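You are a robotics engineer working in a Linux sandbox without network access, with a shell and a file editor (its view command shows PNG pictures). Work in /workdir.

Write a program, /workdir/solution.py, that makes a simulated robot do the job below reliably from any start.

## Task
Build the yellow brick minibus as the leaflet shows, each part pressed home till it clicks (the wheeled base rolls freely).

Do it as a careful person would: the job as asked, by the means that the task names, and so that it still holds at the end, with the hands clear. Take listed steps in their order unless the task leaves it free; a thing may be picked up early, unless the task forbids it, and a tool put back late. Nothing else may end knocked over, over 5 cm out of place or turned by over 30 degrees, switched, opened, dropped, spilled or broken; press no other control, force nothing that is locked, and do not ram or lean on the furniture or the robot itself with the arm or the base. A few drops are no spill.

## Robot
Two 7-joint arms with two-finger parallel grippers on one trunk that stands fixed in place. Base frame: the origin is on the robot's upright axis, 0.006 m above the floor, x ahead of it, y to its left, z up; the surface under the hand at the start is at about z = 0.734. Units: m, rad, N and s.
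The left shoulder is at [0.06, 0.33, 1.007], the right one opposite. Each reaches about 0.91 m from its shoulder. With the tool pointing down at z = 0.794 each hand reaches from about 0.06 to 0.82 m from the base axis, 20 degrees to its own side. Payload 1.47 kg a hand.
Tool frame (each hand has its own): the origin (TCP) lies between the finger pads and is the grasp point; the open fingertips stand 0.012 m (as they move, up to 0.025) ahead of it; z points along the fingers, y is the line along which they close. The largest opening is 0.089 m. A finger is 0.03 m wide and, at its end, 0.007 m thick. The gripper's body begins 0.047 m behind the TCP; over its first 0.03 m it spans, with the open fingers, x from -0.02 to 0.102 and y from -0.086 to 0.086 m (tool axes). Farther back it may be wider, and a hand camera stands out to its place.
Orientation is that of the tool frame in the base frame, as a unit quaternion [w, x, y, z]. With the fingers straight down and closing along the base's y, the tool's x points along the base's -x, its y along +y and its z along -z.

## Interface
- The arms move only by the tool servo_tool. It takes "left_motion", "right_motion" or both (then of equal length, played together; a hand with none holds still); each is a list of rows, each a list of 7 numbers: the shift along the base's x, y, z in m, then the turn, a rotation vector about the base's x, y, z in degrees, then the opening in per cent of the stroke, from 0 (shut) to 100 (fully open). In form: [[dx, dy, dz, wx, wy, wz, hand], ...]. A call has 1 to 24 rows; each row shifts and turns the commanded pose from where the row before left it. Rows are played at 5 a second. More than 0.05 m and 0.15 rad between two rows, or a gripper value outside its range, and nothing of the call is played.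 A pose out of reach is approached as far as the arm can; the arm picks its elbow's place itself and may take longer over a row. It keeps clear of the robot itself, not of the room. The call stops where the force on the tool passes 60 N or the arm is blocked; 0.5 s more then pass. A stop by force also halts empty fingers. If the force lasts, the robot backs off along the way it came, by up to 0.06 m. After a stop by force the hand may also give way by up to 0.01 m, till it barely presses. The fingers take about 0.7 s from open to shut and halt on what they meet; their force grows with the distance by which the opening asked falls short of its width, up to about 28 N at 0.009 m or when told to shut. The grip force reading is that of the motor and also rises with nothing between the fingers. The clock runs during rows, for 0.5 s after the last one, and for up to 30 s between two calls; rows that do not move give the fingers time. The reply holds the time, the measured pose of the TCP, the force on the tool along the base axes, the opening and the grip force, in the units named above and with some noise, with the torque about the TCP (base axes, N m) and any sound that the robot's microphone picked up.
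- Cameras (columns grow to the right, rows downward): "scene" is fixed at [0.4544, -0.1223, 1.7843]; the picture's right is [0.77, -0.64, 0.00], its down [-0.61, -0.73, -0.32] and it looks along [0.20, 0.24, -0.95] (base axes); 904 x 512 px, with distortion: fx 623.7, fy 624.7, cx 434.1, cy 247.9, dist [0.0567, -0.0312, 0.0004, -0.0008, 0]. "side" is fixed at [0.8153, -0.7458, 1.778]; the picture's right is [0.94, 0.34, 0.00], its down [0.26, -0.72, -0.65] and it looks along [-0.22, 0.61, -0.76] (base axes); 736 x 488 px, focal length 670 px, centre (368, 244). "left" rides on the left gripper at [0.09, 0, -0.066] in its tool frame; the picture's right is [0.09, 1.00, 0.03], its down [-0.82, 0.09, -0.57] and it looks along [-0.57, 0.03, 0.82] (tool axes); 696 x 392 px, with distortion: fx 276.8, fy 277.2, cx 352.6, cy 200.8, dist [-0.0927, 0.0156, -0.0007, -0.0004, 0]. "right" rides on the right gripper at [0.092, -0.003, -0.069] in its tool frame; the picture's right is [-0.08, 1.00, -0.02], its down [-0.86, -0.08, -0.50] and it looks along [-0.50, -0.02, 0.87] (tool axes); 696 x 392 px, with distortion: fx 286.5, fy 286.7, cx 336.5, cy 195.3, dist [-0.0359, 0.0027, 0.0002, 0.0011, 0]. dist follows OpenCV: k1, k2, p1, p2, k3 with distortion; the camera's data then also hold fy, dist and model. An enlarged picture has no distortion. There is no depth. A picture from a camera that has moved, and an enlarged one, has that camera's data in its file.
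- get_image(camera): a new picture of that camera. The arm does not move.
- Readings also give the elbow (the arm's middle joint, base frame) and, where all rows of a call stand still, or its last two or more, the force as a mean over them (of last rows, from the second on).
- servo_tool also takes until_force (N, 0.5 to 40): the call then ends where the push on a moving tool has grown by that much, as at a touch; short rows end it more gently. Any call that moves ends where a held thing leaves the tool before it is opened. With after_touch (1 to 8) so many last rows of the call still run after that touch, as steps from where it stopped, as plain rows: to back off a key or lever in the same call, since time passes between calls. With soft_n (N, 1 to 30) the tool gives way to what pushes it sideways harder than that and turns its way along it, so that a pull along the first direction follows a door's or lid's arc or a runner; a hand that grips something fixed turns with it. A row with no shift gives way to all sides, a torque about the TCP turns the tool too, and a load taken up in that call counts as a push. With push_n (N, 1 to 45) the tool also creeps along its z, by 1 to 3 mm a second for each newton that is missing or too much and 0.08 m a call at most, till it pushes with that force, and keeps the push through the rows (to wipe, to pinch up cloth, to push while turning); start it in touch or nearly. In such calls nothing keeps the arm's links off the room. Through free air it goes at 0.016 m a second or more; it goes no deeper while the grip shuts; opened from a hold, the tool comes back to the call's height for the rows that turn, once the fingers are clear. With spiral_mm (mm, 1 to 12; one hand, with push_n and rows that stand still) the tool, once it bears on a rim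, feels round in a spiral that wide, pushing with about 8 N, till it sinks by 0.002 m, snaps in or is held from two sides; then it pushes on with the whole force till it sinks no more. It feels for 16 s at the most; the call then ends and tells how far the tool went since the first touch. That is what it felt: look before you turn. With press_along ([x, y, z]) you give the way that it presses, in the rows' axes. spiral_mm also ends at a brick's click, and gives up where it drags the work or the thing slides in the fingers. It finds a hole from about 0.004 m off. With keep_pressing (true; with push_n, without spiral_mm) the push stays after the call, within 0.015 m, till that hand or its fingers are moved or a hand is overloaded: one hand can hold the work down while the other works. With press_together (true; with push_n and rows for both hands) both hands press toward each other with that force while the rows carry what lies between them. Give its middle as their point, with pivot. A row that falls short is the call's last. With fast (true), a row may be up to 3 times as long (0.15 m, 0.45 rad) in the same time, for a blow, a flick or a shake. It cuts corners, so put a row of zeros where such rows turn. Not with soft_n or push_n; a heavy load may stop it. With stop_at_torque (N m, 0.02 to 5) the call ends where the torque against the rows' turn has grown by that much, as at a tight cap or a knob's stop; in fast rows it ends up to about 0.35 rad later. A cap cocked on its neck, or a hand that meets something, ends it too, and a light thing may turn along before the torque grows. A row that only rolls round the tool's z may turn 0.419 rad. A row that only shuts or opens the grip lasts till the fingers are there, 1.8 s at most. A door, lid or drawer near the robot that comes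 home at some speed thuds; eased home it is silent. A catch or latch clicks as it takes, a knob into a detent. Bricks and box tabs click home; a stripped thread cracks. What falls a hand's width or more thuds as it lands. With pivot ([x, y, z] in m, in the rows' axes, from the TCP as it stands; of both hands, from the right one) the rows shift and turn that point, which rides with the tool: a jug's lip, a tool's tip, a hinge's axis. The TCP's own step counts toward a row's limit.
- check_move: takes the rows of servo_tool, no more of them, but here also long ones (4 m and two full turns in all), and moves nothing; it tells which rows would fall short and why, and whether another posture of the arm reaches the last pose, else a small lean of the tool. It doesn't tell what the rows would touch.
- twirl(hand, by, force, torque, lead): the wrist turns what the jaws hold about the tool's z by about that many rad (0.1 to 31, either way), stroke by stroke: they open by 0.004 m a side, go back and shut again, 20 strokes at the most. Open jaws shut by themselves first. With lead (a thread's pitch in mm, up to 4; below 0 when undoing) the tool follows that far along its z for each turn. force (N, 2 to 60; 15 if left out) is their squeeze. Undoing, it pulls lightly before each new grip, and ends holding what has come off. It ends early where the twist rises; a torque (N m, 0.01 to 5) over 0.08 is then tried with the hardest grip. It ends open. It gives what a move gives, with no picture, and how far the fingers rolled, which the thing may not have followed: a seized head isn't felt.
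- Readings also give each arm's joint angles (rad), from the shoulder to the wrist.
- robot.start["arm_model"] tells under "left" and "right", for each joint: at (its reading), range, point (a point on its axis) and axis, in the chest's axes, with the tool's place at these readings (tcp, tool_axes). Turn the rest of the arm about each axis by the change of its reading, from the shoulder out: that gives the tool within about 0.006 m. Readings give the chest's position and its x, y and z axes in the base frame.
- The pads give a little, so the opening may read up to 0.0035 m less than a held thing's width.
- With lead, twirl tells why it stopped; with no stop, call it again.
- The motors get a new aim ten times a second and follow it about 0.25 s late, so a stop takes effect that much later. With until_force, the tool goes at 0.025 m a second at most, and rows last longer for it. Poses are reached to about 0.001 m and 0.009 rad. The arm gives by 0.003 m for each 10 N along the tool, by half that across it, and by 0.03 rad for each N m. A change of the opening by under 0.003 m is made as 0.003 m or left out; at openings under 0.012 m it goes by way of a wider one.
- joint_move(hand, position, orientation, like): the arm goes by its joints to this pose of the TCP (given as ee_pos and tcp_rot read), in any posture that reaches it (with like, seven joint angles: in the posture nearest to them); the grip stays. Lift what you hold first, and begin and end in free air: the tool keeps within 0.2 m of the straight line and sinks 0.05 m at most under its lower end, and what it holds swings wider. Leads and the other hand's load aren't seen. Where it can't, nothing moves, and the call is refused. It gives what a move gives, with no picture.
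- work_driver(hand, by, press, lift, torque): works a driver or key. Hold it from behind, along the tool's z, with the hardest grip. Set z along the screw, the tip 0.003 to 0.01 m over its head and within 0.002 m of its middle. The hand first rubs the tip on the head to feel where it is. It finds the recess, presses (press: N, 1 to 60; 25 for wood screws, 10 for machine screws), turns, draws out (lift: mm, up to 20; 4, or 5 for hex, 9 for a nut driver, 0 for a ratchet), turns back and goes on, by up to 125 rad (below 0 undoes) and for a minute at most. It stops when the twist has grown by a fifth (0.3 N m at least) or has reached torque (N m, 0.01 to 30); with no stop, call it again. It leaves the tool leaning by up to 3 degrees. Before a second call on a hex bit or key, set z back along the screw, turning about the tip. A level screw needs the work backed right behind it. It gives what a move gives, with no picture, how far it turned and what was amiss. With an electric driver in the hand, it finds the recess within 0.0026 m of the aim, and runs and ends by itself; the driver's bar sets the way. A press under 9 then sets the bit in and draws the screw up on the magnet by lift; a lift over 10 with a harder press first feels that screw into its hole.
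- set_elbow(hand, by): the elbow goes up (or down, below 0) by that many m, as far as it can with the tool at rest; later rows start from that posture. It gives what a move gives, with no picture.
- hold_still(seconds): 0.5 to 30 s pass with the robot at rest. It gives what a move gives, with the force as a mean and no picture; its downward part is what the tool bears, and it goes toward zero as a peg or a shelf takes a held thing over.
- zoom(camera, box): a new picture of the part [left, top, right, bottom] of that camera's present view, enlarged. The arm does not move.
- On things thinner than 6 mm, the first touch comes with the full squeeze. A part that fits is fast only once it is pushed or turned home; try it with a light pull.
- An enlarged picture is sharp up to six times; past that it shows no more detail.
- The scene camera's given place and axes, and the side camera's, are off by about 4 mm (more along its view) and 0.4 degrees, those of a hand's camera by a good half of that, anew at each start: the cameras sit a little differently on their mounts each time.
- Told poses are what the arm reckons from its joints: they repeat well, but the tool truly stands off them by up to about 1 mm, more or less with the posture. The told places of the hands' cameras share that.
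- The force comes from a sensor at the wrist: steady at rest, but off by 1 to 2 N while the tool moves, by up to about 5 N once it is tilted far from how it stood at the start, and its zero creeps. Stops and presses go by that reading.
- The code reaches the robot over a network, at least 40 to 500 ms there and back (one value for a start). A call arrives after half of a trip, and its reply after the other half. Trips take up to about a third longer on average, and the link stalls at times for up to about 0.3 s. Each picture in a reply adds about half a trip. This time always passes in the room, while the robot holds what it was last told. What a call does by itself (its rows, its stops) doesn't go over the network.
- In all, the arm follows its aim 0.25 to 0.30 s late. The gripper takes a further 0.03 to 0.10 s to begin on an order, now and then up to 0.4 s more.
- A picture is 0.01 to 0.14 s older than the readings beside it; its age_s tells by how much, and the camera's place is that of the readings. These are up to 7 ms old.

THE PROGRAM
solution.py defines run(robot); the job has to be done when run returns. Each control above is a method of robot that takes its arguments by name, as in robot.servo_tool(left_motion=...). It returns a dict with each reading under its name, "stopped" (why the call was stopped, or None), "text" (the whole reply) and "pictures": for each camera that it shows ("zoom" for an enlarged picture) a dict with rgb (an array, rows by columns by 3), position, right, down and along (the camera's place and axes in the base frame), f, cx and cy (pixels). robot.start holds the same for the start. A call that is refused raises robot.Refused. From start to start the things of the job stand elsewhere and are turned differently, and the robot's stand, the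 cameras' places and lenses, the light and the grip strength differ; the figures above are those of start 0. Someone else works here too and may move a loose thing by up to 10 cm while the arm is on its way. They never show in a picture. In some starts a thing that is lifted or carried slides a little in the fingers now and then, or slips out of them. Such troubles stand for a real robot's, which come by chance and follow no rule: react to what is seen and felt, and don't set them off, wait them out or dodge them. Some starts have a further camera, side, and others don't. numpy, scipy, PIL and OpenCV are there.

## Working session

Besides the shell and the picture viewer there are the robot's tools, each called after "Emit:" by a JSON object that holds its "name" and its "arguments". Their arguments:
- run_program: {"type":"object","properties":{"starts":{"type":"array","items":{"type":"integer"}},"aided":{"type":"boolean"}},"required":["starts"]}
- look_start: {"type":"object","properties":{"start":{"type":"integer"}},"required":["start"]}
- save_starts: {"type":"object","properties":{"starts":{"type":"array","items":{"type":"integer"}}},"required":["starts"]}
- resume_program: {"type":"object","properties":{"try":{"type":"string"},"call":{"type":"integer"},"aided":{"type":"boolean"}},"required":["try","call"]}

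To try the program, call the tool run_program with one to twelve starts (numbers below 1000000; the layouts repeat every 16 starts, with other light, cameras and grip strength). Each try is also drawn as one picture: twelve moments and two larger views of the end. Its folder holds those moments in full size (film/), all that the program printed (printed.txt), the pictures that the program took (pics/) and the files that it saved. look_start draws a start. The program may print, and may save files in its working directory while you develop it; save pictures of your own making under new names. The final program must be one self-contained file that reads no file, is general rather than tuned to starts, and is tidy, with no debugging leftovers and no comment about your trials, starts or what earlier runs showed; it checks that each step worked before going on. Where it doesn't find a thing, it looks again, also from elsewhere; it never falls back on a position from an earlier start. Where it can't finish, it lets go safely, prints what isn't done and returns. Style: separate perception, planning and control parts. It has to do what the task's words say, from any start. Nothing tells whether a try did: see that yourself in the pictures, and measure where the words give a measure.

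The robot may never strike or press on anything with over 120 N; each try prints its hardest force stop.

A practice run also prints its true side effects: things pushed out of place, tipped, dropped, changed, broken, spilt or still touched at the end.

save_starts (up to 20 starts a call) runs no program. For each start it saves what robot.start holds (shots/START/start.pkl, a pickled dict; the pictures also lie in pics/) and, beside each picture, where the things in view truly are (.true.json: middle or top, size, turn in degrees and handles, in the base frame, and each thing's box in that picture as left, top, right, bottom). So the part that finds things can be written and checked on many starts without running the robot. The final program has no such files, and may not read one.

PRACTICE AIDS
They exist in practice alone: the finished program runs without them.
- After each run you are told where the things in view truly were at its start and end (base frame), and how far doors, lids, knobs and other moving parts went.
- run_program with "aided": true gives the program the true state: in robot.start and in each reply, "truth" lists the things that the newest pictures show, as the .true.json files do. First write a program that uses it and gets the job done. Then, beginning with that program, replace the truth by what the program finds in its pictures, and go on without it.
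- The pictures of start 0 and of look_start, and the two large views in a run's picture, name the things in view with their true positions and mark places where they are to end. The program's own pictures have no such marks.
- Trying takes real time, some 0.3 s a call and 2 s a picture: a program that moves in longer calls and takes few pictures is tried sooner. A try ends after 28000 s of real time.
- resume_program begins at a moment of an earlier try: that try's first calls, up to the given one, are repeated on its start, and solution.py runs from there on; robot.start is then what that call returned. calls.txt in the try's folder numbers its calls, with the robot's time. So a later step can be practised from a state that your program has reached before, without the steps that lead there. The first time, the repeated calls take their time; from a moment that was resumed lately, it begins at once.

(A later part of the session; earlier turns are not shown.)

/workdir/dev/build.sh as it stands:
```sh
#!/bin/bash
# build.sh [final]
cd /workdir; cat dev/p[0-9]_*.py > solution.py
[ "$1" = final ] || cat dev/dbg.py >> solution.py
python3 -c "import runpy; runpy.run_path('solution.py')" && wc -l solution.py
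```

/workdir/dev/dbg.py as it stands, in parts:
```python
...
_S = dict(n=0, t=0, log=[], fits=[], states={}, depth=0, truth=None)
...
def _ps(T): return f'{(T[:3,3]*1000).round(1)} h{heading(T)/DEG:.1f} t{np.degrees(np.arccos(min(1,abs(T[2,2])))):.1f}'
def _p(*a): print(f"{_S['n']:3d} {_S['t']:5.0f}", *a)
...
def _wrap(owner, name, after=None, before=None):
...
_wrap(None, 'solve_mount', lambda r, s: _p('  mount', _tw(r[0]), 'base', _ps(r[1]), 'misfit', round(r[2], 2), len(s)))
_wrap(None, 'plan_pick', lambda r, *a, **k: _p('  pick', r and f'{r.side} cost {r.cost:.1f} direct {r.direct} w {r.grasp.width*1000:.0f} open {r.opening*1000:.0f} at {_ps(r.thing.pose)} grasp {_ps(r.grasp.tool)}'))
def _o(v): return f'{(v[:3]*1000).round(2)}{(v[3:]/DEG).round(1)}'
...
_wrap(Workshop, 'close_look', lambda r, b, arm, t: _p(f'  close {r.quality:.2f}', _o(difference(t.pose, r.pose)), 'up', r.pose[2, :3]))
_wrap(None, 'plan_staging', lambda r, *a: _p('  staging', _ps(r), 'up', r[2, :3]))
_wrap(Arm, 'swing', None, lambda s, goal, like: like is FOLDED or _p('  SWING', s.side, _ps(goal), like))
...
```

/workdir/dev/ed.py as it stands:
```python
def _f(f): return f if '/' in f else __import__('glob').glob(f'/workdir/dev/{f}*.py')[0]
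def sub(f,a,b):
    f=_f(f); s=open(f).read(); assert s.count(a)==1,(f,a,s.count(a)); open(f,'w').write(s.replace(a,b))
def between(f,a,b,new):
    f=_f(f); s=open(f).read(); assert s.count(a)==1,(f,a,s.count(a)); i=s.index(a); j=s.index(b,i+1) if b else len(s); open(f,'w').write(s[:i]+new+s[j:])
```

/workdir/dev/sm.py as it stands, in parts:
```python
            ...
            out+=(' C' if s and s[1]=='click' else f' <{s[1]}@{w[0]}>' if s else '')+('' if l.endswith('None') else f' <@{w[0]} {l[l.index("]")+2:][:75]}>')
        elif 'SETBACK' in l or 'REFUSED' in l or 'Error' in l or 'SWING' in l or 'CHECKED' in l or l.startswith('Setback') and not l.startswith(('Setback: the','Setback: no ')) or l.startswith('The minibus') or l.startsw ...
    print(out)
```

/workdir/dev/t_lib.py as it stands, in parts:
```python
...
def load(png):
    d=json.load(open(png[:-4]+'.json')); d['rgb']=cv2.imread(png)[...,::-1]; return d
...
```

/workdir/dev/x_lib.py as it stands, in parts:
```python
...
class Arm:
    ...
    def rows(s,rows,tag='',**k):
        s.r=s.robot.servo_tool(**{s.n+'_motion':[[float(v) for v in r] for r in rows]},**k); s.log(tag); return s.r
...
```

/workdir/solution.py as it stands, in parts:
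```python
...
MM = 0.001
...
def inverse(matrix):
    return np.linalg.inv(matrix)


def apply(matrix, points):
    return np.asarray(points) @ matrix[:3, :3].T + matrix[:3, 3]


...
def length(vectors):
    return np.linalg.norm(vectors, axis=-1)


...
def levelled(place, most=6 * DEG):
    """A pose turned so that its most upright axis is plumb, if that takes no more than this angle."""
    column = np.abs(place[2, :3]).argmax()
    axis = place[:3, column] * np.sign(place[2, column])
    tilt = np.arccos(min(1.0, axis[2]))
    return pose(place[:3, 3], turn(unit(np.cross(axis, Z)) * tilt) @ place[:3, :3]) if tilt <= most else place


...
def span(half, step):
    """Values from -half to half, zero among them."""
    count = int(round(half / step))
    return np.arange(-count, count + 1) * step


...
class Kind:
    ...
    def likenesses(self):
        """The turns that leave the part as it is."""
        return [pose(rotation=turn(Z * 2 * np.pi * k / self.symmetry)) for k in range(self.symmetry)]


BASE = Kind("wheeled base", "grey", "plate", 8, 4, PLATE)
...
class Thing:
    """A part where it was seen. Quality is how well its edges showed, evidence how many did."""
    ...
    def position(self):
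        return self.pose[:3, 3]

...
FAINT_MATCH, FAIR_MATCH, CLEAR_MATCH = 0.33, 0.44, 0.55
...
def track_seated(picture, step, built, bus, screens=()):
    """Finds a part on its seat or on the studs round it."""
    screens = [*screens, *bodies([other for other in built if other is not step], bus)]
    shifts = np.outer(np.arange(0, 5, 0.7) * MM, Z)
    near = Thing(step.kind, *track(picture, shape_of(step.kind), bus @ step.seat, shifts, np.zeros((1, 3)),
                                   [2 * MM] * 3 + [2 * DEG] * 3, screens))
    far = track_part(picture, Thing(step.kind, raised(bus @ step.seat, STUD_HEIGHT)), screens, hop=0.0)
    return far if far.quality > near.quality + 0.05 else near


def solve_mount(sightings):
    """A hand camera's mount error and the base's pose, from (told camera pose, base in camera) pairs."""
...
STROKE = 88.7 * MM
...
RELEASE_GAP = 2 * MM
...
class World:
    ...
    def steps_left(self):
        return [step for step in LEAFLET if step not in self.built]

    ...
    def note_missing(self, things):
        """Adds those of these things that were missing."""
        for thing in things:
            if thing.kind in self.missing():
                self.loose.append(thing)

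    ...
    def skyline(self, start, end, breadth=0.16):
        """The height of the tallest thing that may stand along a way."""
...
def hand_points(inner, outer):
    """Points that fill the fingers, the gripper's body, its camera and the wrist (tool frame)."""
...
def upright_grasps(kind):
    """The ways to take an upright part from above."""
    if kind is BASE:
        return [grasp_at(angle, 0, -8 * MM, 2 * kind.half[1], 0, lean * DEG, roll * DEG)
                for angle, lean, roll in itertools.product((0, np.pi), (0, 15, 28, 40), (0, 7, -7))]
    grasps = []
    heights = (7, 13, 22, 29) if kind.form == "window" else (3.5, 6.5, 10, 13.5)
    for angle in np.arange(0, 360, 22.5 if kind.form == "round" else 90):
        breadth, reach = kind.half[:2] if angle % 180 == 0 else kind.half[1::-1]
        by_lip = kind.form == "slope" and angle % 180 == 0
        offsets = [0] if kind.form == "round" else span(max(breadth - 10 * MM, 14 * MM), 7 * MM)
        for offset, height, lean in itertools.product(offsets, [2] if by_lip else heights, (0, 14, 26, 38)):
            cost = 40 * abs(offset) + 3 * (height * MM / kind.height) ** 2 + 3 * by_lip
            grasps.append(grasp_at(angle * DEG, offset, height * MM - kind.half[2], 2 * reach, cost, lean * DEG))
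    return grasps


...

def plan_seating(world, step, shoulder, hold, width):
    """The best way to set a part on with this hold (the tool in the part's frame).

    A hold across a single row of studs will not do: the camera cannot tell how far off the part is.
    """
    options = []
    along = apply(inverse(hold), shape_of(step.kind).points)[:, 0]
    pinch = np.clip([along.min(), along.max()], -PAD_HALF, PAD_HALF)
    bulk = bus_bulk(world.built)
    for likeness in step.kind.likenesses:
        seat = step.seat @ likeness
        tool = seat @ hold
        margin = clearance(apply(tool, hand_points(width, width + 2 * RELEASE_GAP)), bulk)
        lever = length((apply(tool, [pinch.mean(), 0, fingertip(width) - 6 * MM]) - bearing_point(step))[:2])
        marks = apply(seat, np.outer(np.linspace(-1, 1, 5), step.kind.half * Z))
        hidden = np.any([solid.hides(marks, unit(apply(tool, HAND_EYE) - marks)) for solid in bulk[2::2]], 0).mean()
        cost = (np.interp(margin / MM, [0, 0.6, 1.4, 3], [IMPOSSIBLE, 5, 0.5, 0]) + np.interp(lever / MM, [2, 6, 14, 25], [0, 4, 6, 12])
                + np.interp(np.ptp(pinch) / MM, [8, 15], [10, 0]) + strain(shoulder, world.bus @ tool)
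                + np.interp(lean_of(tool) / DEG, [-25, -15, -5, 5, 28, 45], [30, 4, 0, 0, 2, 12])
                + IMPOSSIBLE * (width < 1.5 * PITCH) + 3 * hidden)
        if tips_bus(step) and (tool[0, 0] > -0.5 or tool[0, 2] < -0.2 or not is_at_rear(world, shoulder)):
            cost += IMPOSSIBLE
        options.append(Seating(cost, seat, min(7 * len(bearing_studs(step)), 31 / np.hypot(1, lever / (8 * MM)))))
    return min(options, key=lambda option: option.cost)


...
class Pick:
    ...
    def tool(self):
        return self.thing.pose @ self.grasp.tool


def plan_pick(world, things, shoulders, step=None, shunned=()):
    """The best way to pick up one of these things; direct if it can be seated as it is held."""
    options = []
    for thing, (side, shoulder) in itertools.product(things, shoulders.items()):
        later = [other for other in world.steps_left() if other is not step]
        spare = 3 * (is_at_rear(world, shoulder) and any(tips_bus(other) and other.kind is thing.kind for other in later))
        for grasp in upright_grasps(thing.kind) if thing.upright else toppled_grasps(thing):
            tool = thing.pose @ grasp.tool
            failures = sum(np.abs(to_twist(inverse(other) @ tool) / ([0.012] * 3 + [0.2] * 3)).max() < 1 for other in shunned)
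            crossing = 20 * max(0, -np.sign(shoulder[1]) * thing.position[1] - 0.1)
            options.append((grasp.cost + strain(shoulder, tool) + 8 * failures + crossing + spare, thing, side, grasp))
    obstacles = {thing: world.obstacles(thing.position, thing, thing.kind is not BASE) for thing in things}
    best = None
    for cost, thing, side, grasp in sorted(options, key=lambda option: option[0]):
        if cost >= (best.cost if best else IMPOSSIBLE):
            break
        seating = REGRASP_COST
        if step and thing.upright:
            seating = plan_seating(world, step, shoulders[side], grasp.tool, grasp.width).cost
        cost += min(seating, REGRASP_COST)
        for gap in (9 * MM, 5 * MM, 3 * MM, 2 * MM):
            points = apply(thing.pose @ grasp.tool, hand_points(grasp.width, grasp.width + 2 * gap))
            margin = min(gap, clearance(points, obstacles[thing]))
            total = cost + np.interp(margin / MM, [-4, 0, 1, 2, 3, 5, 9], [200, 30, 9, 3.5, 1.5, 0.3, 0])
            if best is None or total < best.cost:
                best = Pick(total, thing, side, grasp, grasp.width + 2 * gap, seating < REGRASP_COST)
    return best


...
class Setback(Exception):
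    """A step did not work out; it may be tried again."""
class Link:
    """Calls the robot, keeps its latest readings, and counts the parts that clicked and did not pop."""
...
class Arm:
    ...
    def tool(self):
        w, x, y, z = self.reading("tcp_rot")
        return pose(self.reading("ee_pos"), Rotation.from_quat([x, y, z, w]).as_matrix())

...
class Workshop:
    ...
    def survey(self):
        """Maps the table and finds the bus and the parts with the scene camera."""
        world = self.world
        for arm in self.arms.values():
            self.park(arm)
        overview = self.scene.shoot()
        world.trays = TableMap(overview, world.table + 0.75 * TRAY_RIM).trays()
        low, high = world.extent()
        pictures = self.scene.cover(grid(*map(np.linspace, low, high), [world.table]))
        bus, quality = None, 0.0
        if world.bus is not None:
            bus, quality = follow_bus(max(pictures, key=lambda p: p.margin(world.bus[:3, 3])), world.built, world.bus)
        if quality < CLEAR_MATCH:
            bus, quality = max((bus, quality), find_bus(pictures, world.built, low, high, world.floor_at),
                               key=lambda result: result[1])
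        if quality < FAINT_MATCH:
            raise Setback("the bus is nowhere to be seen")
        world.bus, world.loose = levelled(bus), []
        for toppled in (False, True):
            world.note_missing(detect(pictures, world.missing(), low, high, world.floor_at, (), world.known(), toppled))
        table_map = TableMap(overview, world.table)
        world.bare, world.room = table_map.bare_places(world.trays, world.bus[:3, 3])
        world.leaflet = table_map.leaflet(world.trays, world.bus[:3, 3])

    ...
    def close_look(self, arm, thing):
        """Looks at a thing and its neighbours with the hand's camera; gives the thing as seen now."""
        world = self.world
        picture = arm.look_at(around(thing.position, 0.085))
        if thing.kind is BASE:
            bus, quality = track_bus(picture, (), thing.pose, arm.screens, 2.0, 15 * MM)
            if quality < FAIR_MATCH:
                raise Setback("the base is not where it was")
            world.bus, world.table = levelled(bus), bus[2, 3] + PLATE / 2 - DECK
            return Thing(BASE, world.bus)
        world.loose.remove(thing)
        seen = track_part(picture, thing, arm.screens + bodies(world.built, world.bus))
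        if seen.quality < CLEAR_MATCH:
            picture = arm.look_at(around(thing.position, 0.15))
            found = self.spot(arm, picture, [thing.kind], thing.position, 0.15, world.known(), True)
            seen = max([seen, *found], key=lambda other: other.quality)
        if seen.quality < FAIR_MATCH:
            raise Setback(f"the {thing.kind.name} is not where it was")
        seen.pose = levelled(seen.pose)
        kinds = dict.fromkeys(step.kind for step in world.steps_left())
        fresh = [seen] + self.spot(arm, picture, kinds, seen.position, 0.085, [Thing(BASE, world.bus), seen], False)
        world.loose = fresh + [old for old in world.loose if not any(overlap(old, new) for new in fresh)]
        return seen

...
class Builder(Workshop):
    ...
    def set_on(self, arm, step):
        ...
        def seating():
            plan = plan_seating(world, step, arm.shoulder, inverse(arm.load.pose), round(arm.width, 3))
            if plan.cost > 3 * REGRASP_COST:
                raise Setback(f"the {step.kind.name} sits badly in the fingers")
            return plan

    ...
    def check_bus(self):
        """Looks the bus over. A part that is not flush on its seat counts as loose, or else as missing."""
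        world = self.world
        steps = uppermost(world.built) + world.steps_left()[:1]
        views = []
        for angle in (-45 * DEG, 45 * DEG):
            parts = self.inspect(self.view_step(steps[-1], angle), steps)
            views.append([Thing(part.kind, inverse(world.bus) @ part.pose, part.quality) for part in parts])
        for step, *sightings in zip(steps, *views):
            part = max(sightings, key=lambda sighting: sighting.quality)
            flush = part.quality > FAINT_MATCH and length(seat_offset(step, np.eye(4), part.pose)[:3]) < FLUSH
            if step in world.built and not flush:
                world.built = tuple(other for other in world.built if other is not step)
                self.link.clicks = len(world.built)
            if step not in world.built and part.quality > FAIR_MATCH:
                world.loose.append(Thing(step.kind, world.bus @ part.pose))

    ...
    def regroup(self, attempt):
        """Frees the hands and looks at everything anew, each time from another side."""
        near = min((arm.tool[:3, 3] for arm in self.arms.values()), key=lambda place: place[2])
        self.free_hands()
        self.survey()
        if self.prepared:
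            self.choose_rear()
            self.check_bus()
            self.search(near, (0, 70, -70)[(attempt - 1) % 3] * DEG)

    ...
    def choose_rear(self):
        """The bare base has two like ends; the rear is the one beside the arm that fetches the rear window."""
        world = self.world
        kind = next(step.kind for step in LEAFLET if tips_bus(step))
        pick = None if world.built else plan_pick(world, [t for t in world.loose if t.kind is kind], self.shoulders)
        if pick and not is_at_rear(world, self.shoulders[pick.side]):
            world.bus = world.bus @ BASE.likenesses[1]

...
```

```bash
cd /workdir/dev && python3 - <<'E'
from ed import *
# 1 phantom
sub('p3','''    return far if far.quality > near.quality + 0.05 else near


def solve_mount''','''    for part in (near, far):
        part.quality *= part.position[2] > (bus @ step.seat)[2, 3] - 3 * MM
    return far if far.quality > near.quality + 0.05 else near


def solve_mount''')
sub('p3','"""Finds a part on its seat or on the studs round it."""','"""Finds a part on its seat or on the studs round it; what matches lower down is the layer beneath."""')
sub('p7','''                world.loose.append(Thing(step.kind, world.bus @ part.pose))''','''                world.note_missing([Thing(step.kind, world.bus @ part.pose)])''')
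# 2 margins
sub('p4','''span(max(breadth - 10 * MM, 14 * MM), 7 * MM)''','''[*span(max(breadth - 10 * MM, 14 * MM), 7 * MM), 2.5 * MM, -2.5 * MM]''')
sub('p4','def plan_seating(world, step, shoulder, hold, width):','def plan_seating(world, step, shoulder, hold, width, leeway=0.0):')
sub('p4','''hand_points(width, width + 2 * RELEASE_GAP)), bulk)''','''hand_points(width, width + 2 * RELEASE_GAP)), bulk) + leeway''')
sub('p7','''round(arm.width, 3))''','''round(arm.width, 3), 0.7 * MM)''')
# 3 see_bus
sub('p6','''        if quality < FAIR_MATCH:
            raise Setback("the bus is not where it was")''','''        if quality < (FAINT_MATCH if length(bus[:3, 3] - self.world.bus[:3, 3]) < 3 * MM else FAIR_MATCH):
            raise Setback("the bus is not where it was")''')
# 4 rear
sub('p4','''later = [other for other in world.steps_left() if other is not step]''','''later = [other for other in world.steps_left() if step and other is not step]''')
sub('p7','''            self.choose_rear()
            self.check_bus()''','''            self.check_bus()''')
sub('p6','''        world.bus, world.loose = levelled(bus), []
''','''        if not world.built and world.bus is not None and bus[:3, 0] @ world.bus[:3, 0] < 0:
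            bus = bus @ BASE.likenesses[1]
        world.bus, world.loose = levelled(bus), []
''')
f='/workdir/dev/dbg.py'
sub(f,"_wrap(None, 'plan_pick', lambda r, *a, **k: _p(","_wrap(None, 'plan_pick', lambda r, *a, **k: _S.get('mute') or _p(")
sub(f,"""_wrap(None, 'plan_staging', lambda r, *a: _p('  staging', _ps(r), 'up', r[2, :3]))""","""_wrap(None, 'plan_staging', lambda r, *a: (_S.update(mute=0), _p('  staging', _ps(r), 'up', r[2, :3])), lambda *a: _S.update(mute=1))""")
E
cat > slip.py <<'E'
# simulated slips
_S.update(slip=None, slips=0)
def _bc(b, arm, place):
    if 'rng' not in _S: _S['rng'] = np.random.default_rng(int(b.link.start['pictures']['scene']['position'][0] * 1e5) + _S.get('seed', 0))
    go = arm.load.kind is not BASE and _S['rng'].random() < _S.get('p', 0.4) and _S.get('last') != len(b.world.built)
    way = length((place @ inverse(arm.load.pose))[:2, 3] - arm.tool[:2, 3]) + 0.06 + max(0, b.world.skyline(place[:3, 3], arm.tool[:3, 3]) - b.world.table - 0.046)
    _S['slip'] = _S['rng'].uniform(0.03, way + 0.02) if go else None
    _S['b'] = b
_wrap(Workshop, 'carry', lambda *a: _S.update(slip=None), _bc)
_call = Link.call
def _slipcall(s, name, **k):
    if name != 'servo_tool' or _S['slip'] is None: return _call(s, name, **k)
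    key = [x for x in k if 'motion' in x][0]; rows = k[key]; side = key.split('_')[0]; arm = _S['b'].arms[side]
    if not arm.load: return _call(s, name, **k)
    d = np.cumsum(length(np.array(rows)[:, :3]))
    if d[-1] < _S['slip'] - 0.025: _S['slip'] -= d[-1]; return _call(s, name, **k)
    n = min(len(rows) - 1, int(np.searchsorted(d, _S['slip']))); _S['slip'] = None; _S['last'] = len(_S['b'].world.built)
    wide = min(100, 100 * (arm.width + 0.005) / STROKE)
    _call(s, name, **{key: rows[:n] + [r[:6] + [wide] for r in rows[n:n + 1]]})
    rep = _call(s, name, **{key: [[0] * 7]}); rep['stopped'] = 'slip'
    _p('DROP', arm.load.kind.name, _ps(arm.tool), 'w', arm.width, 'rel bus', (apply(inverse(_S['b'].world.bus), arm.tool[:3, 3]) * 1000).round())
    return rep
Link.call = _slipcall
E
sed -i "s/'SWING' in l or/'SWING' in l or 'DROP' in l or/" sm.py
cd .. && bash dev/build.sh && cat dev/slip.py >> solution.py
```

```text
2006 solution.py
```

Emit:
{"name": "run_program", "arguments": {"starts": [34,39,46,49,50,52]}}

```text
start 34: the program ran to its end; ended at 1182 s after 710 calls; force stops 0; side effects: none; picture: runs/024_start34/film.png
truly, at the start (base frame, m): dark grey wheeled base middle [0.69, 0.113, 0.764], turned 74.0 degrees; yellow two-by-four brick middle [0.525, 0.446, 0.762], turned 143.0 degrees; yellow two-by-four brick middle [0.646, 0.258, 0.762], turned -173.0 degrees; white two-by-four brick middle [0.696, -0.218, 0.762], turned -59.0 degrees; yellow two-by-four sloped brick middle [0.782, -0.143, 0.762], turned -12.0 degrees; blue one-by-four window frame middle [0.647, 0.378, 0.771], turned 125.0 degrees; blue one-by-two window frame middle [0.687, 0.313, 0.771], turned -155.0 degrees; blue one-by-two window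 frame middle [0.635, -0.286, 0.771], turned 36.0 degrees; blue one-by-four window frame middle [0.592, 0.482, 0.771], turned 91.0 degrees; yellow two-by-four brick middle [0.524, 0.36, 0.762], turned 64.0 degrees; white two-by-four brick middle [0.611, 0.553, 0.758], turned 6.0 degrees; yellow two-by-four brick middle [0.688, -0.311, 0.762], turned 18.0 degrees; orange round brick middle [0.609, -0.217, 0.762], turned -90.0 degrees; toy wheel middle [0.665, 0.172, 0.76], turned to 0.0 degrees (shut 0.0, open 360.0); toy wheel middle [0.637, 0.078, 0.76], turned to 0.0 degrees (shut 0.0, open 360.0); left brick tray middle [0.628, 0.386, 0.754], turned -81.0 degrees
truly, at the end (base frame, m): dark grey wheeled base middle [0.448, 0.05, 0.764], turned 89.0 degrees; yellow two-by-four brick middle [0.464, 0.082, 0.79], turned 89.0 degrees; yellow two-by-four brick middle [0.448, 0.098, 0.847], turned 179.0 degrees; white two-by-four brick middle [0.447, 0.034, 0.79], turned -1.0 degrees; yellow two-by-four sloped brick middle [0.447, 0.002, 0.79], turned -91.0 degrees; blue one-by-four window frame middle [0.449, 0.106, 0.818], turned 179.0 degrees; blue one-by-two window frame middle [0.424, 0.067, 0.818], turned -91.0 degrees; blue one-by-two window frame middle [0.472, 0.066, 0.819], turned 89.0 degrees; blue one-by-four window frame middle [0.447, 0.026, 0.819], turned -1.0 degrees; yellow two-by-four brick middle [0.447, 0.034, 0.847], turned -1.0 degrees; white two-by-four brick middle [0.448, 0.066, 0.847], turned 179.0 degrees; yellow two-by-four brick middle [0.432, 0.082, 0.79], turned 89.0 degrees; orange round brick middle [0.447, 0.034, 0.866], turned -1.0 degrees; left brick tray middle [0.628, 0.386, 0.754], turned -81.0 degrees
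truly, parts that move: toy wheel turns from 0 (shut) to 360 (open) degrees: 0 at the start, 0 to 0.1 on the way, 0.1 at the end; toy wheel turns from 0 (shut) to 360 (open) degrees: 0 at the start, 0 to 0.4 on the way, 0.4 at the end; toy wheel turns from 0 (shut) to 360 (open) degrees: 0 at the start, 0 to 0 on the way, 0 at the end; toy wheel turns from 0 (shut) to 360 (open) degrees: 0 at the start, 0 to 0 on the way, 0 at the end; toy wheel turns from 0 (shut) to 360 (open) degrees: -0.2 at the start, -0.2 to -0.2 on the way, -0.2 at the end; toy wheel turns from 0 (shut) to 360 (open) degrees: 0.1 at the start, 0.1 to 0.1 on the way, 0.1 at the end; toy wheel turns from 0 (shut) to 360 (open) degrees: 0.1 at the start, 0.1 to 0.1 on the way, 0.1 at the end; toy wheel turns from 0 (shut) to 360 (open) degrees: 0.3 at the start, 0.3 to 0.3 on the way, 0.3 at the end

start 39: the program ran to its end; ended at 694 s after 310 calls; force stops 0; side effects: none; picture: runs/024_start39/film.png
truly, at the start (base frame, m): dark grey wheeled base middle [0.631, 0.064, 0.761], turned 79.0 degrees; yellow two-by-four brick middle [0.532, 0.453, 0.759], turned -111.0 degrees; yellow two-by-four brick middle [0.633, 0.272, 0.759], turned -26.0 degrees; white two-by-four brick middle [0.661, -0.145, 0.759], turned -71.0 degrees; yellow two-by-four sloped brick middle [0.519, -0.175, 0.759], turned -65.0 degrees; blue one-by-four window frame middle [0.667, 0.47, 0.769], turned 136.0 degrees; blue one-by-two window frame middle [0.592, 0.447, 0.769], turned 127.0 degrees; blue one-by-two window frame middle [0.53, -0.31, 0.769], turned 29.0 degrees; blue one-by-four window frame middle [0.59, 0.375, 0.769], turned 94.0 degrees; yellow two-by-four brick middle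 [0.653, 0.339, 0.759], turned 104.0 degrees; white two-by-four brick middle [0.522, 0.349, 0.759], turned 73.0 degrees; yellow two-by-four brick middle [0.637, -0.299, 0.759], turned 11.0 degrees; orange round brick middle [0.508, -0.276, 0.759], turned 98.0 degrees; left brick tray middle [0.634, 0.353, 0.751], turned -95.0 degrees; toy wheel middle [0.601, 0.12, 0.757], turned to 0.0 degrees (shut 0.0, open 360.0); toy wheel middle [0.68, 0.105, 0.757], turned to 0.0 degrees (shut 0.0, open 360.0)
truly, at the end (base frame, m): 
truly, parts that move: toy wheel turns from 0 (shut) to 360 (open) degrees: 0 at the start, 0 to 0 on the way, 0 at the end; toy wheel turns from 0 (shut) to 360 (open) degrees: 0 at the start, 0 to 0 on the way, 0 at the end; toy wheel turns from 0 (shut) to 360 (open) degrees: 0 at the start, 0 to 0 on the way, 0 at the end; toy wheel turns from 0 (shut) to 360 (open) degrees: 0 at the start, 0 to 0 on the way, 0 at the end; toy wheel turns from 0 (shut) to 360 (open) degrees: 0 at the start, 0 to 0 on the way, 0 at the end; toy wheel turns from 0 (shut) to 360 (open) degrees: 0.6 at the start, 0.6 to 0.6 on the way, 0.6 at the end; toy wheel turns from 0 (shut) to 360 (open) degrees: 0.6 at the start, 0.6 to 0.6 on the way, 0.6 at the end; toy wheel turns from 0 (shut) to 360 (open) degrees: 0.8 at the start, 0.8 to 0.8 on the way, 0.8 at the end

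start 46: the program ran to its end; ended at 1302 s after 675 calls; force stops 0; side effects: none; picture: runs/024_start46/film.png
truly, at the start (base frame, m): 
truly, at the end (base frame, m): 
truly, parts that move: toy wheel turns from 0 (shut) to 360 (open) degrees: -0 at the start, -0 to 0.4 on the way, 0.4 at the end; toy wheel turns from 0 (shut) to 360 (open) degrees: -0 at the start, -0 to -0 on the way, -0 at the end; toy wheel turns from 0 (shut) to 360 (open) degrees: -0 at the start, -0 to -0 on the way, -0 at the end; toy wheel turns from 0 (shut) to 360 (open) degrees: -0 at the start, -2.1 to -0 on the way, -2.1 at the end; toy wheel turns from 0 (shut) to 360 (open) degrees: 0.4 at the start, 0.4 to 0.4 on the way, 0.4 at the end; toy wheel turns from 0 (shut) to 360 (open) degrees: 0.3 at the start, 0.3 to 0.3 on the way, 0.3 at the end; toy wheel turns from 0 (shut) to 360 (open) degrees: -2.1 at the start, -2.1 to -2.1 on the way, -2.1 at the end; toy wheel turns from 0 (shut) to 360 (open) degrees: 0.3 at the start, 0.3 to 0.3 on the way, 0.3 at the end

start 49: the program ran to its end; ended at 1167 s after 578 calls; force stops 0; side effects: none; picture: runs/024_start49/film.png
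truly, at the start (base frame, m): dark grey wheeled base middle [0.72, 0.135, 0.758], turned 110.0 degrees; yellow two-by-four brick middle [0.63, -0.265, 0.755], turned -64.0 degrees; yellow two-by-four brick middle [0.695, -0.17, 0.755], turned 105.0 degrees; white two-by-four brick middle [0.579, 0.521, 0.755], turned 116.0 degrees; yellow two-by-four sloped brick middle [0.621, -0.055, 0.755], turned 177.0 degrees; blue one-by-four window frame middle [0.678, 0.514, 0.765], turned -78.0 degrees; blue one-by-two window frame middle [0.601, 0.304, 0.765], turned 42.0 degrees; blue one-by-two window frame middle [0.592, -0.219, 0.765], turned 14.0 degrees; blue one-by-four window frame middle [0.638, 0.414, 0.765], turned 75.0 degrees; yellow two-by-four brick middle [0.563, 0.39, 0.755], turned 100.0 degrees; white two-by-four brick middle [0.623, 0.536, 0.755], turned 117.0 degrees; yellow two-by-four brick middle [0.712, 0.307, 0.755], turned 14.0 degrees; orange round brick middle [0.605, -0.166, 0.755], turned -96.0 degrees; left brick tray middle [0.668, 0.43, 0.747], turned -90.0 degrees
truly, at the end (base frame, m): dark grey wheeled base middle [0.445, -0.008, 0.758], turned 89.0 degrees; yellow two-by-four brick middle [0.43, 0.024, 0.783], turned 89.0 degrees; yellow two-by-four brick middle [0.462, 0.024, 0.783], turned 89.0 degrees; white two-by-four brick middle [0.445, -0.024, 0.783], turned -1.0 degrees; yellow two-by-four sloped brick middle [0.445, -0.056, 0.783], turned -91.0 degrees; blue one-by-four window frame middle [0.446, 0.048, 0.812], turned -1.0 degrees; blue one-by-two window frame middle [0.422, 0.008, 0.812], turned 90.0 degrees; blue one-by-two window frame middle [0.47, 0.008, 0.812], turned 90.0 degrees; blue one-by-four window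 frame middle [0.438, -0.045, 0.802], turned 176.0 degrees; yellow two-by-four brick middle [0.563, 0.39, 0.755], turned 100.0 degrees; white two-by-four brick middle [0.623, 0.536, 0.755], turned 117.0 degrees; yellow two-by-four brick middle [0.712, 0.307, 0.755], turned 14.0 degrees; orange round brick middle [0.605, -0.166, 0.755], turned -96.0 degrees; left brick tray middle [0.668, 0.43, 0.747], turned -90.0 degrees
truly, parts that move: toy wheel turns from 0 (shut) to 360 (open) degrees: 0 at the start, 0 to 0 on the way, 0 at the end; toy wheel turns from 0 (shut) to 360 (open) degrees: 0 at the start, 0 to 0 on the way, 0 at the end; toy wheel turns from 0 (shut) to 360 (open) degrees: 0 at the start, 0 to 0 on the way, 0 at the end; toy wheel turns from 0 (shut) to 360 (open) degrees: 0 at the start, 0 to 0 on the way, -0 at the end; toy wheel turns from 0 (shut) to 360 (open) degrees: 0.1 at the start, 0.1 to 0.1 on the way, 0.1 at the end; toy wheel turns from 0 (shut) to 360 (open) degrees: 1.6 at the start, 1.6 to 1.6 on the way, 1.6 at the end; toy wheel turns from 0 (shut) to 360 (open) degrees: 0.2 at the start, 0.2 to 0.2 on the way, 0.2 at the end; toy wheel turns from 0 (shut) to 360 (open) degrees: 0 at the start, 0 to 0 on the way, 0 at the end

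start 50: the program ran to its end; ended at 1449 s after 777 calls; force stops 2, the hardest at 103 N; side effects: none; picture: runs/024_start50/film.png
truly, at the start (base frame, m): dark grey wheeled base middle [0.69, 0.114, 0.764], turned 74.0 degrees; yellow two-by-four brick middle [0.525, 0.446, 0.762], turned 143.0 degrees; yellow two-by-four brick middle [0.646, 0.258, 0.762], turned -173.0 degrees; white two-by-four brick middle [0.696, -0.218, 0.762], turned -59.0 degrees; yellow two-by-four sloped brick middle [0.783, -0.143, 0.762], turned -12.0 degrees; blue one-by-four window frame middle [0.647, 0.378, 0.771], turned 125.0 degrees; blue one-by-two window frame middle [0.687, 0.313, 0.771], turned -155.0 degrees; blue one-by-two window frame middle [0.635, -0.286, 0.771], turned 36.0 degrees; blue one-by-four window frame middle [0.592, 0.483, 0.771], turned 91.0 degrees; yellow two-by-four brick middle [0.524, 0.36, 0.762], turned 64.0 degrees; white two-by-four brick middle [0.611, 0.553, 0.758], turned 6.0 degrees; yellow two-by-four brick middle [0.688, -0.311, 0.762], turned 18.0 degrees; orange round brick middle [0.609, -0.217, 0.762], turned -90.0 degrees; crayons middle [0.563, -0.743, 0.755], turned 3.0 degrees; toy wheel middle [0.665, 0.172, 0.76], turned to 0.0 degrees (shut 0.0, open 360.0); toy wheel middle [0.637, 0.078, 0.76], turned to 0.0 degrees (shut 0.0, open 360.0)
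truly, at the end (base frame, m): dark grey wheeled base middle [0.447, 0.049, 0.764], turned 90.0 degrees; yellow two-by-four brick middle [0.463, 0.081, 0.79], turned 90.0 degrees; yellow two-by-four brick middle [0.646, 0.258, 0.762], turned -173.0 degrees; white two-by-four brick middle [0.447, 0.033, 0.79], turned 0.0 degrees; yellow two-by-four sloped brick middle [0.447, 0.001, 0.79], turned -90.0 degrees; blue one-by-four window frame middle [0.617, 0.336, 0.758], turned 138.0 degrees; blue one-by-two window frame middle [0.436, 0.074, 0.823], turned -106.0 degrees; blue one-by-two window frame middle [0.424, -0.119, 0.767], turned 120.0 degrees; blue one-by-four window frame middle [0.447, 0.105, 0.818], turned -180.0 degrees; yellow two-by-four brick middle [0.524, 0.361, 0.762], turned 64.0 degrees; white two-by-four brick middle [0.611, 0.553, 0.758], turned 6.0 degrees; yellow two-by-four brick middle [0.431, 0.081, 0.79], turned 90.0 degrees; orange round brick middle [0.609, -0.217, 0.762], turned -90.0 degrees; left brick tray middle [0.628, 0.386, 0.754], turned -81.0 degrees
truly, parts that move: toy wheel turns from 0 (shut) to 360 (open) degrees: 0 at the start, 0 to 3.2 on the way, 3.2 at the end; toy wheel turns from 0 (shut) to 360 (open) degrees: 0 at the start, 0 to 0 on the way, 0 at the end; toy wheel turns from 0 (shut) to 360 (open) degrees: 0 at the start, 0 to 0.1 on the way, 0.1 at the end; toy wheel turns from 0 (shut) to 360 (open) degrees: 0 at the start, -1.2 to 0 on the way, -1.2 at the end; toy wheel turns from 0 (shut) to 360 (open) degrees: 0.1 at the start, 0.1 to 0.1 on the way, 0.1 at the end; toy wheel turns from 0 (shut) to 360 (open) degrees: 3.3 at the start, 3.3 to 3.3 on the way, 3.3 at the end; toy wheel turns from 0 (shut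) to 360 (open) degrees: -1.1 at the start, -1.1 to -1.1 on the way, -1.1 at the end; toy wheel turns from 0 (shut) to 360 (open) degrees: 0.1 at the start, 0.1 to 0.1 on the way, 0.1 at the end

start 52: the program ran to its end; ended at 1163 s after 674 calls; force stops 0; side effects: none; picture: runs/024_start52/film.png
truly, at the start (base frame, m): dark grey wheeled base middle [0.631, 0.089, 0.761], turned -11.0 degrees; yellow two-by-four brick middle [0.633, 0.468, 0.758], turned -63.0 degrees; yellow two-by-four brick middle [0.732, -0.26, 0.758], turned 156.0 degrees; white two-by-four brick middle [0.7, -0.084, 0.758], turned 124.0 degrees; yellow two-by-four sloped brick middle [0.664, 0.285, 0.758], turned -144.0 degrees; blue one-by-four window frame middle [0.719, 0.454, 0.768], turned -73.0 degrees; blue one-by-two window frame middle [0.703, 0.337, 0.768], turned -97.0 degrees; blue one-by-two window frame middle [0.643, -0.211, 0.768], turned 132.0 degrees; blue one-by-four window frame middle [0.631, 0.38, 0.768], turned 93.0 degrees; yellow two-by-four brick middle [0.567, 0.355, 0.758], turned 110.0 degrees; white two-by-four brick middle [0.561, 0.443, 0.758], turned 115.0 degrees; yellow two-by-four brick middle [0.778, -0.137, 0.758], turned 135.0 degrees; orange round brick middle [0.665, -0.152, 0.758], turned -132.0 degrees; toy wheel middle [0.576, 0.059, 0.757], turned to 0.0 degrees (shut 0.0, open 360.0); toy wheel middle [0.672, 0.041, 0.757], turned to 0.0 degrees (shut 0.0, open 360.0); toy wheel middle [0.591, 0.138, 0.757], turned to 0.0 degrees (shut 0.0, open 360.0)
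truly, at the end (base frame, m): dark grey wheeled base middle [0.488, 0.019, 0.761], turned -91.0 degrees; yellow two-by-four brick middle [0.489, 0.067, 0.844], turned -1.0 degrees; yellow two-by-four brick middle [0.473, 0.051, 0.786], turned -91.0 degrees; white two-by-four brick middle [0.488, 0.003, 0.786], turned 179.0 degrees; yellow two-by-four sloped brick middle [0.488, -0.029, 0.786], turned -91.0 degrees; blue one-by-four window frame middle [0.488, -0.005, 0.815], turned 179.0 degrees; blue one-by-two window frame middle [0.465, 0.035, 0.815], turned -91.0 degrees; blue one-by-two window frame middle [0.513, 0.035, 0.815], turned 89.0 degrees; blue one-by-four window frame middle [0.489, 0.075, 0.815], turned 179.0 degrees; yellow two-by-four brick middle [0.488, 0.003, 0.844], turned -1.0 degrees; white two-by-four brick middle [0.489, 0.035, 0.844], turned -1.0 degrees; yellow two-by-four brick middle [0.505, 0.051, 0.786], turned 89.0 degrees; orange round brick middle [0.488, 0.003, 0.863], turned -91.0 degrees
truly, parts that move: toy wheel turns from 0 (shut) to 360 (open) degrees: 0 at the start, 0 to 0 on the way, 0 at the end; toy wheel turns from 0 (shut) to 360 (open) degrees: 0 at the start, 0 to 0 on the way, 0 at the end; toy wheel turns from 0 (shut) to 360 (open) degrees: 0 at the start, 0 to 0 on the way, 0 at the end; toy wheel turns from 0 (shut) to 360 (open) degrees: 0 at the start, 0 to 0 on the way, 0 at the end; toy wheel turns from 0 (shut) to 360 (open) degrees: -0.8 at the start, -0.8 to -0.8 on the way, -0.8 at the end; toy wheel turns from 0 (shut) to 360 (open) degrees: 0.8 at the start, 0.8 to 0.8 on the way, 0.8 at the end; toy wheel turns from 0 (shut) to 360 (open) degrees: -0.7 at the start, -0.7 to -0.7 on the way, -0.7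 at the end; toy wheel turns from 0 (shut) to 360 (open) degrees: -1.6 at the start, -1.6 to -1.6 on the way, -1.6 at the end
```

```bash
cd /workdir && python3 dev/sm.py 24 | sed 's/ g-\?[0-9.]*\((q[0-9.-]*)\)\?//g; s/ w 0.0[0-9]* rel bus//g'
```

```text
024_start34: l9.3*/w64 |S0@62 r1.7/w64... P30. P54 C=32 |S1@101 l4.8/w64... P30. P54 C=34 |S2@141 r1.0/w64..... P30 C=1 |S3@173 r7.3/w64... P30. P54 C=34 |S4@212 l1.9/w64... P28 C=20 |S5@246 l1.2/w32 {256 409 DROP small window [687.3 312.7 883.5] h-64.7 t0.2 [-265. 234. 109.]} {256 409 SETBACK the small window slipped out of the fingers} {271 431 CHECKED 5 clicks 5 missing []} |S5@271 l1.2/w32... P14 C=6 |S6@293 r1.9/w32... P14 C=7 |S7@317 l1.5/w64 <thud@327> {328 522 DROP wide window [516.1 240. 895.4] h-46.0 t0.1 [-192. 64. 123.]} {328 522 SETBACK the wide window slipped out of the fingers} {343 545 CHECKED 7 clicks 7 missing ['wide window']} |S7@381 {381 609 SETBACK no wide window is to be seen} {396 631 CHECKED 7 clicks 7 missing ['wide window']} |S7@426 l11.6*/w64 r0.5/w64... P28 C=13 |S8@465 l2.9/w64... P28 C=10 |S9@498 l2.0/w64.. <pop@514> <@514 stopped in row 6 (left hand): the force on the tool changed by as much as w>. P28 <click, click@518>=14 |S10@523 l2.2/w64 <thud@532> {533 866 DROP yellow brick [511. 256.2 898.6] h-44.9 t0.2 [-207. 61. 126.]} {533 866 SETBACK the yellow brick slipped out of the fingers} {548 891 CHECKED 10 clicks 10 missing []} |S10@548 l10.7*/w32 r10.5*/w32 <thud@575> <@575 stopped in row 7 (right hand): the held thing left the tool; the commanded > {575 959 SETBACK the yellow brick slipped out of the fingers} {590 977 CHECKED 10 clicks 10 missing []} |S10@590 r10.4*/w64 r10.5*/w64 r1.1/w64... P28 C=20 |S11@651 r5.2/w32 {663 1116 DROP orange round brick [ 601.1 -220.6 874.4] h22.1 t26.1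 [268. 159. 99.]} {663 1116 SETBACK the orange round brick slipped out of the fingers} {678 1132 CHECKED 11 clicks 11 missing []} |S11@678 r0.6/w32... P28 C=19 {708 1179 CHECKED 12 clicks 12 missing []} {The minibus is built.} {real 1749 cpu 154}
024_start39: l8.6*/w64 |S0@63 r0.8/w32... P31 C=24 |S1@88 l4.1/w64 {99 188 DROP yellow brick [476.2 78.4 841. ] h2.3 t0.3 [-42. 29. 70.]} {99 188 SETBACK the yellow brick slipped out of the fingers} {114 218 CHECKED 1 clicks 1 missing []} |S1@114 l3.8/w64... P30. P54 C=34 |S2@157 r0.8/w64... P30 {180 313 SETBACK the white brick does not show in the hand} {197 364 CHECKED 2 clicks 2 missing []} |S2@197 l2.2/w64 {207 385 DROP white brick [448.6 11.8 860.4] h-89.5 t0.2 [21. 1. 90.]} {207 385 SETBACK the white brick slipped out of the fingers} {222 432 CHECKED 2 clicks 2 missing []} |S2@222 {227 440 SETBACK the white brick is not where it was} {242 493 CHECKED 2 clicks 2 missing []} |S2@242 {247 501 SETBACK the white brick is not where it was} {262 553 CHECKED 2 clicks 2 missing []} |S2@262 {267 561 SETBACK the white brick is not where it was} {282 614 CHECKED 2 clicks 2 missing []} |S2@282 {287 624 SETBACK the white brick is not where it was} {302 677 CHECKED 2 clicks 2 missing []} |S2@302 {307 685 SETBACK the white brick is not where it was} {307 685 SETBACK too many setbacks in a row} {Not done: white floor brick, bonnet, rear window, right side window, left side window, windscreen, r} {real 1183 cpu 385}
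024_start46: l9.0*/w64 |S0@58 l1.0/w32... P31 C=21 |S1@82 l2.1/w64..... P30 C=23 |S2@111 {116 211 SETBACK the fingers did notet hold of the white brick} {129 232 CHECKED 2 clicks 2 missing []} |S2@129 r4.7/w64 {140 255 DROP white brick [603.8 -34.5 840.1] h63.2 t25.8 [ -59. -148. 73.]} {140 255 SETBACK the white brick slipped out of the fingers} {153 276 CHECKED 2 clicks 2 missing []} |S2@153 {156 281 REFUSED servo_tool row 2 steps farther than a row can; nothing moved} {156 281 SETBACK the robot refused servo_tool: row 2 steps farther than a row can; nothing moved} {168 300 CHECKED 2 clicks 2 missing []} |S2@168 l1.9/w64... P30 C=25 |S3@192 r7.9/w64... P30 C=28 |S4@219 r3.3/w64... P28. P34 C=10 |S5@266 r1.4/w32... P14 C=5 |S6@288 l1.9/w32... P14 C=7 |S7@311 r2.6/w64... P28 C=8 |S8@334 r2.5/w64... P28 C=12 |S9@367 l5.1/w64.. <pop@382> <@382 stopped in row 6 (left hand): the force on the tool changed by as much as w>............... {411 671 SETBACK the white brick does not find its studs} {426 720 CHECKED 7 clicks 7 missing ['small window']} |S5@478 {483 820 SETBACK the white brick is not where it was} {496 870 CHECKED 7 clicks 7 missing ['small window']} {530 945 SWING left [725.2 -40.1 953.8] h46.5 t30.0 [0.59, 1.229, 0.328, 0.393, -0.817, 1.504, 1.515]} {531 945 REFUSED joint_move it found no way there; nothing moved} {531 945 SETBACK the robot refused joint_move: it found no way there; nothing moved} {544 993 CHECKED 7 clicks 7 missing ['small window']} {546 999 SWING left [784.4 96.2 953.3] h-93.5 t30.0 [0.07, 1.26, 0.557, 0.389, -0.042, 1.41, -1.325]} {547 999 REFUSED joint_move it found no way there; nothing moved} {547 999 SETBACK the robot refused joint_move: it found no way there; nothing moved} {560 1045 CHECKED 7 clicks 7 missing ['small window']} |S5@608 {618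 1148 SETBACK the white brick is not where it was} {631 1197 CHECKED 6 clicks 6 missing ['small window']} {653 1241 SWING left [725. -40.1 953.3] h46.5 t30.0 [0.634, 1.265, 0.241, 0.318, -0.703, 1.529, 1.51]} {654 1241 REFUSED joint_move it found no way there; nothing moved} {654 1241 SETBACK the robot refused joint_move: it found no way there; nothing moved} {667 1287 CHECKED 6 clicks 6 missing ['small window']} {671 1296 SWING left [784.4 96.5 953.3] h-93.5 t30.0 [0.082, 1.222, 0.497, 0.435, -0.002, 1.44, -1.39} {672 1296 REFUSED joint_move it found no way there; nothing moved} {672 1296 SETBACK the robot refused joint_move: it found no way there; nothing moved} {672 1296 SETBACK too many setbacks in a row} {Not done: bonnet, right side window, left side window, white roof brick, front roof brick, roof ligh} {real 1961 cpu 436}
024_start49: l9.7*/w64 |S0@58 r1.2/w32... P31 C=27 |S1@83 r1.6/w64... P30 C=22 |S2@107 l0.7/w64... P30 C=23 |S3@132 r3.0/w64... P30 C=21 |S4@157 l2.0/w64 {168 280 DROP wide window [520.2 213.9 837.1] h51.6 t0.1 [-180. 71. 70.]} {168 280 SETBACK the wide window slipped out of the fingers} {181 301 CHECKED 4 clicks 4 missing ['wide window']} |S4@185 l2.2/w64... P28 C=20 |S5@217 l1.8/w32... P14 C=12 |S6@241 r2.0/w32... P14 C=8 |S7@266 l11.2*/w64 r0.4/w64 {293 486 DROP wide window [447.4 3.4 875.2] h86.4 t0.4 [ 30. 2. 108.]} {293 486 SETBACK the wide window slipped out of the fingers} {306 506 CHECKED 6 clicks 6 missing ['yellow slope', 'wide window']} |S3@318 {323 540 SETBACK the wide window is not where it was} {336 586 CHECKED 6 clicks 6 missing ['yellow slope', 'wide window']} {365 654 SWING right [772. -87. 954.7] h94.5 t30.0 [0.073, 1.21, 0.433, 0.45, 0.099, 1.422, -1.408]} {366 654 REFUSED joint_move it found no way there; nothing moved} {366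 654 SETBACK the robot refused joint_move: it found no way there; nothing moved} {379 698 CHECKED 6 clicks 6 missing ['yellow slope', 'wide window']} |S3@418 {424 787 SETBACK the wide window is not where it was} {437 832 CHECKED 6 clicks 6 missing ['yellow slope', 'wide window']} |S3@497 {508 977 SETBACK the wide window is not where it was} {521 1024 CHECKED 6 clicks 6 missing ['yellow slope', 'wide window']} {555 1108 SWING right [772.1 -87. 954.7] h94.5 t30.0 [0.093, 1.23, 0.412, 0.407, 0.096, 1.454, -1.424} {556 1108 REFUSED joint_move it found no way there; nothing moved} {556 1108 SETBACK the robot refused joint_move: it found no way there; nothing moved} {569 1152 CHECKED 6 clicks 6 missing ['yellow slope', 'wide window']} {574 1163 SWING right [710.3 48.6 954.7] h-45.5 t30.0 [0.637, 1.232, 0.063, 0.379, -0.579, 1.496, 1.5} {575 1163 REFUSED joint_move it found no way there; nothing moved} {575 1163 SETBACK the robot refused joint_move: it found no way there; nothing moved} {575 1163 SETBACK too many setbacks in a row} {Not done: bonnet, windscreen, rear roof brick, white roof brick, front roof brick, roof light.} {real 1592 cpu 298}
024_start50: l9.3*/w64 |S0@60 r1.5/w64 {69 145 DROP yellow brick [431.4 87.9 835.4] h-0.3 t0.4 [-33. -17. 63.]} {69 145 SETBACK the yellow brick slipped out of the fingers} {84 190 CHECKED 0 clicks 0 missing []} |S0@84 r1.0/w32... P31 C=18 |S1@109 l4.5/w64..... P30 C=21 |S2@138 r1.0/w64... P30 C=11 |S3@162 r7.3/w64 {171 326 DROP yellow slope [667.3 -93.8 847. ] h-41.1 t26.3 [145. 221. 74.]} {171 326 SETBACK the yellow slope slipped out of the fingers} {186 349 CHECKED 3 clicks 3 missing []} |S3@186 r3.6/w64.. {204 384 SETBACK the yellow slope does not show in the hand} {226 422 CHECKED 3 clicks 3 missing []} |S3@226 r1.0/w64... P31 C=20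 |S4@252 l2.0/w64 {263 484 DROP wide window [589.1 297.6 841.8] h52.9 t0.1 [-251. 142. 68.]} {263 484 SETBACK the wide window slipped out of the fingers} {278 508 CHECKED 4 clicks 4 missing ['wide window']} |S4@312 l2.8/w64... P28 C=14 |S5@345 l1.2/w32 {356 646 DROP small window [423.5 61.8 885.4] h-0.3 t0.5 [-16. -23. 113.]} {356 646 SETBACK the small window slipped out of the fingers} {371 669 CHECKED 5 clicks 5 missing ['small window', 'wide window']} |S5@419 r1.9/w32. {431 777 SETBACK the small window met something on its way down} {453 816 CHECKED 5 clicks 5 missing ['small window', 'wide window']} |S5@481 {494 907 SETBACK the small window is not where it was} {509 932 CHECKED 5 clicks 5 missing ['small window', 'wide window']} <@552 stopped in row 5 (left hand): the force on the tool passed its limit at 102> |S5@553 r0.8/w32. {565 1046 SETBACK the small window met something on its way down} {587 1086 CHECKED 5 clicks 5 missing ['small window', 'wide window']} |S5@635 r0.8/w32. {648 1196 SETBACK the small window met something on its way down} {670 1235 CHECKED 5 clicks 5 missing ['small window', 'wide window']} |S5@698 {711 1320 SETBACK the small window is not where it was} {726 1346 CHECKED 5 clicks 5 missing ['small window', 'wide window']} <@774 stopped in row 5 (left hand): the force on the tool passed its limit at 103> {774 1443 SETBACK the left arm stopped on its way} {774 1443 SETBACK too many setbacks in a row} {Not done: right side window, left side window, windscreen, rear roof brick, white roof brick, front } {real 1860 cpu 206}
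024_start52: l8.2*/w64 |S0@59 r2.5/w32... P31 C=20 |S1@82 r5.1/w64... P31 C=19 |S2@106 l2.0/w64 {117 197 DROP white brick [549.3 361.9 835. ] h3.9 t0.4 [-347. 65. 65.]} {117 197 SETBACK the white brick slipped out of the fingers} {130 216 CHECKED 2 clicks 2 missing []} |S2@130 r2.9/w64... P30 C=20 |S3@155 l4.2/w64 {166 276 DROP yellow slope [520.2 22.1 839.6] h80.2 t0.6 [-9. 35. 70.]} {166 276 SETBACK the yellow slope slipped out of the fingers} {179 309 CHECKED 3 clicks 3 missing []} |S3@179 r17.1*/w64 l10.6*/w64 <@208 stopped in row 17 (left hand): the held thing left the tool; the commanded > {209 380 SETBACK the yellow slope slipped out of the fingers} {222 410 CHECKED 3 clicks 3 missing []} |S3@222 l10.6*/w64 l0.7/w64... P30 C=17 |S4@262 l2.1/w64... P28 C=12 |S5@294 l1.3/w32 <thud@303> {304 544 DROP small window [620. 231.3 880.8] h-2.3 t0.1 [-216. 134. 112.]} {304 544 SETBACK the small window slipped out of the fingers} {317 562 CHECKED 5 clicks 5 missing []} |S5@317 l1.7/w32... P14... P14 C=8 |S6@348 r1.7/w32 {359 618 DROP small window [ 608.7 -150.4 895.4] h31.8 t0.1 [166. 124. 126.]} {359 618 SETBACK the small window slipped out of the fingers} {372 638 CHECKED 6 clicks 6 missing []} |S6@372 r11.8*/w16 {387 668 SWING right [374.4 186.1 957.8] h-4.2 t60.0 [1.042, 0.38, 0.307, 1.834, -1.264, 1.201, 2.087} {389 669 SETBACK the right arm stopped on its way} <thud@391> <@391 stopped in row 5 (right hand): the held thing left the tool; the commanded > {391 679 SETBACK the small window slipped out of the fingers} {404 698 CHECKED 6 clicks 6 missing []} |S6@404 l17.0*/w32 l10.3*/w32 l10.6*/w32 l10.5*/w32 l1.0/w32... P14 C=7 |S7@495 l1.3/w64... P28 C=7 |S8@518 l8.4*/w32 l2.6/w64... P28 C=15 |S9@566 l20.6*/w60 <@579 stopped in row 2 (left hand): the held thing left the tool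; the commanded p> {579 1023 SETBACK the white brick slipped out of the fingers} {592 1040 CHECKED 9 clicks 9 missing []} |S9@592 l3.8/w64... P28 C=14 |S10@619 l0.9/w64... P28 C=13 |S11@642 r0.9/w32.. <pop@657> <@657 stopped in row 6 (right hand): the force on the tool changed by as much as >. P28 C=8 C=12 {672 1161 CHECKED 12 clicks 12 missing []} {The minibus is built.} {real 1775 cpu 223}
```

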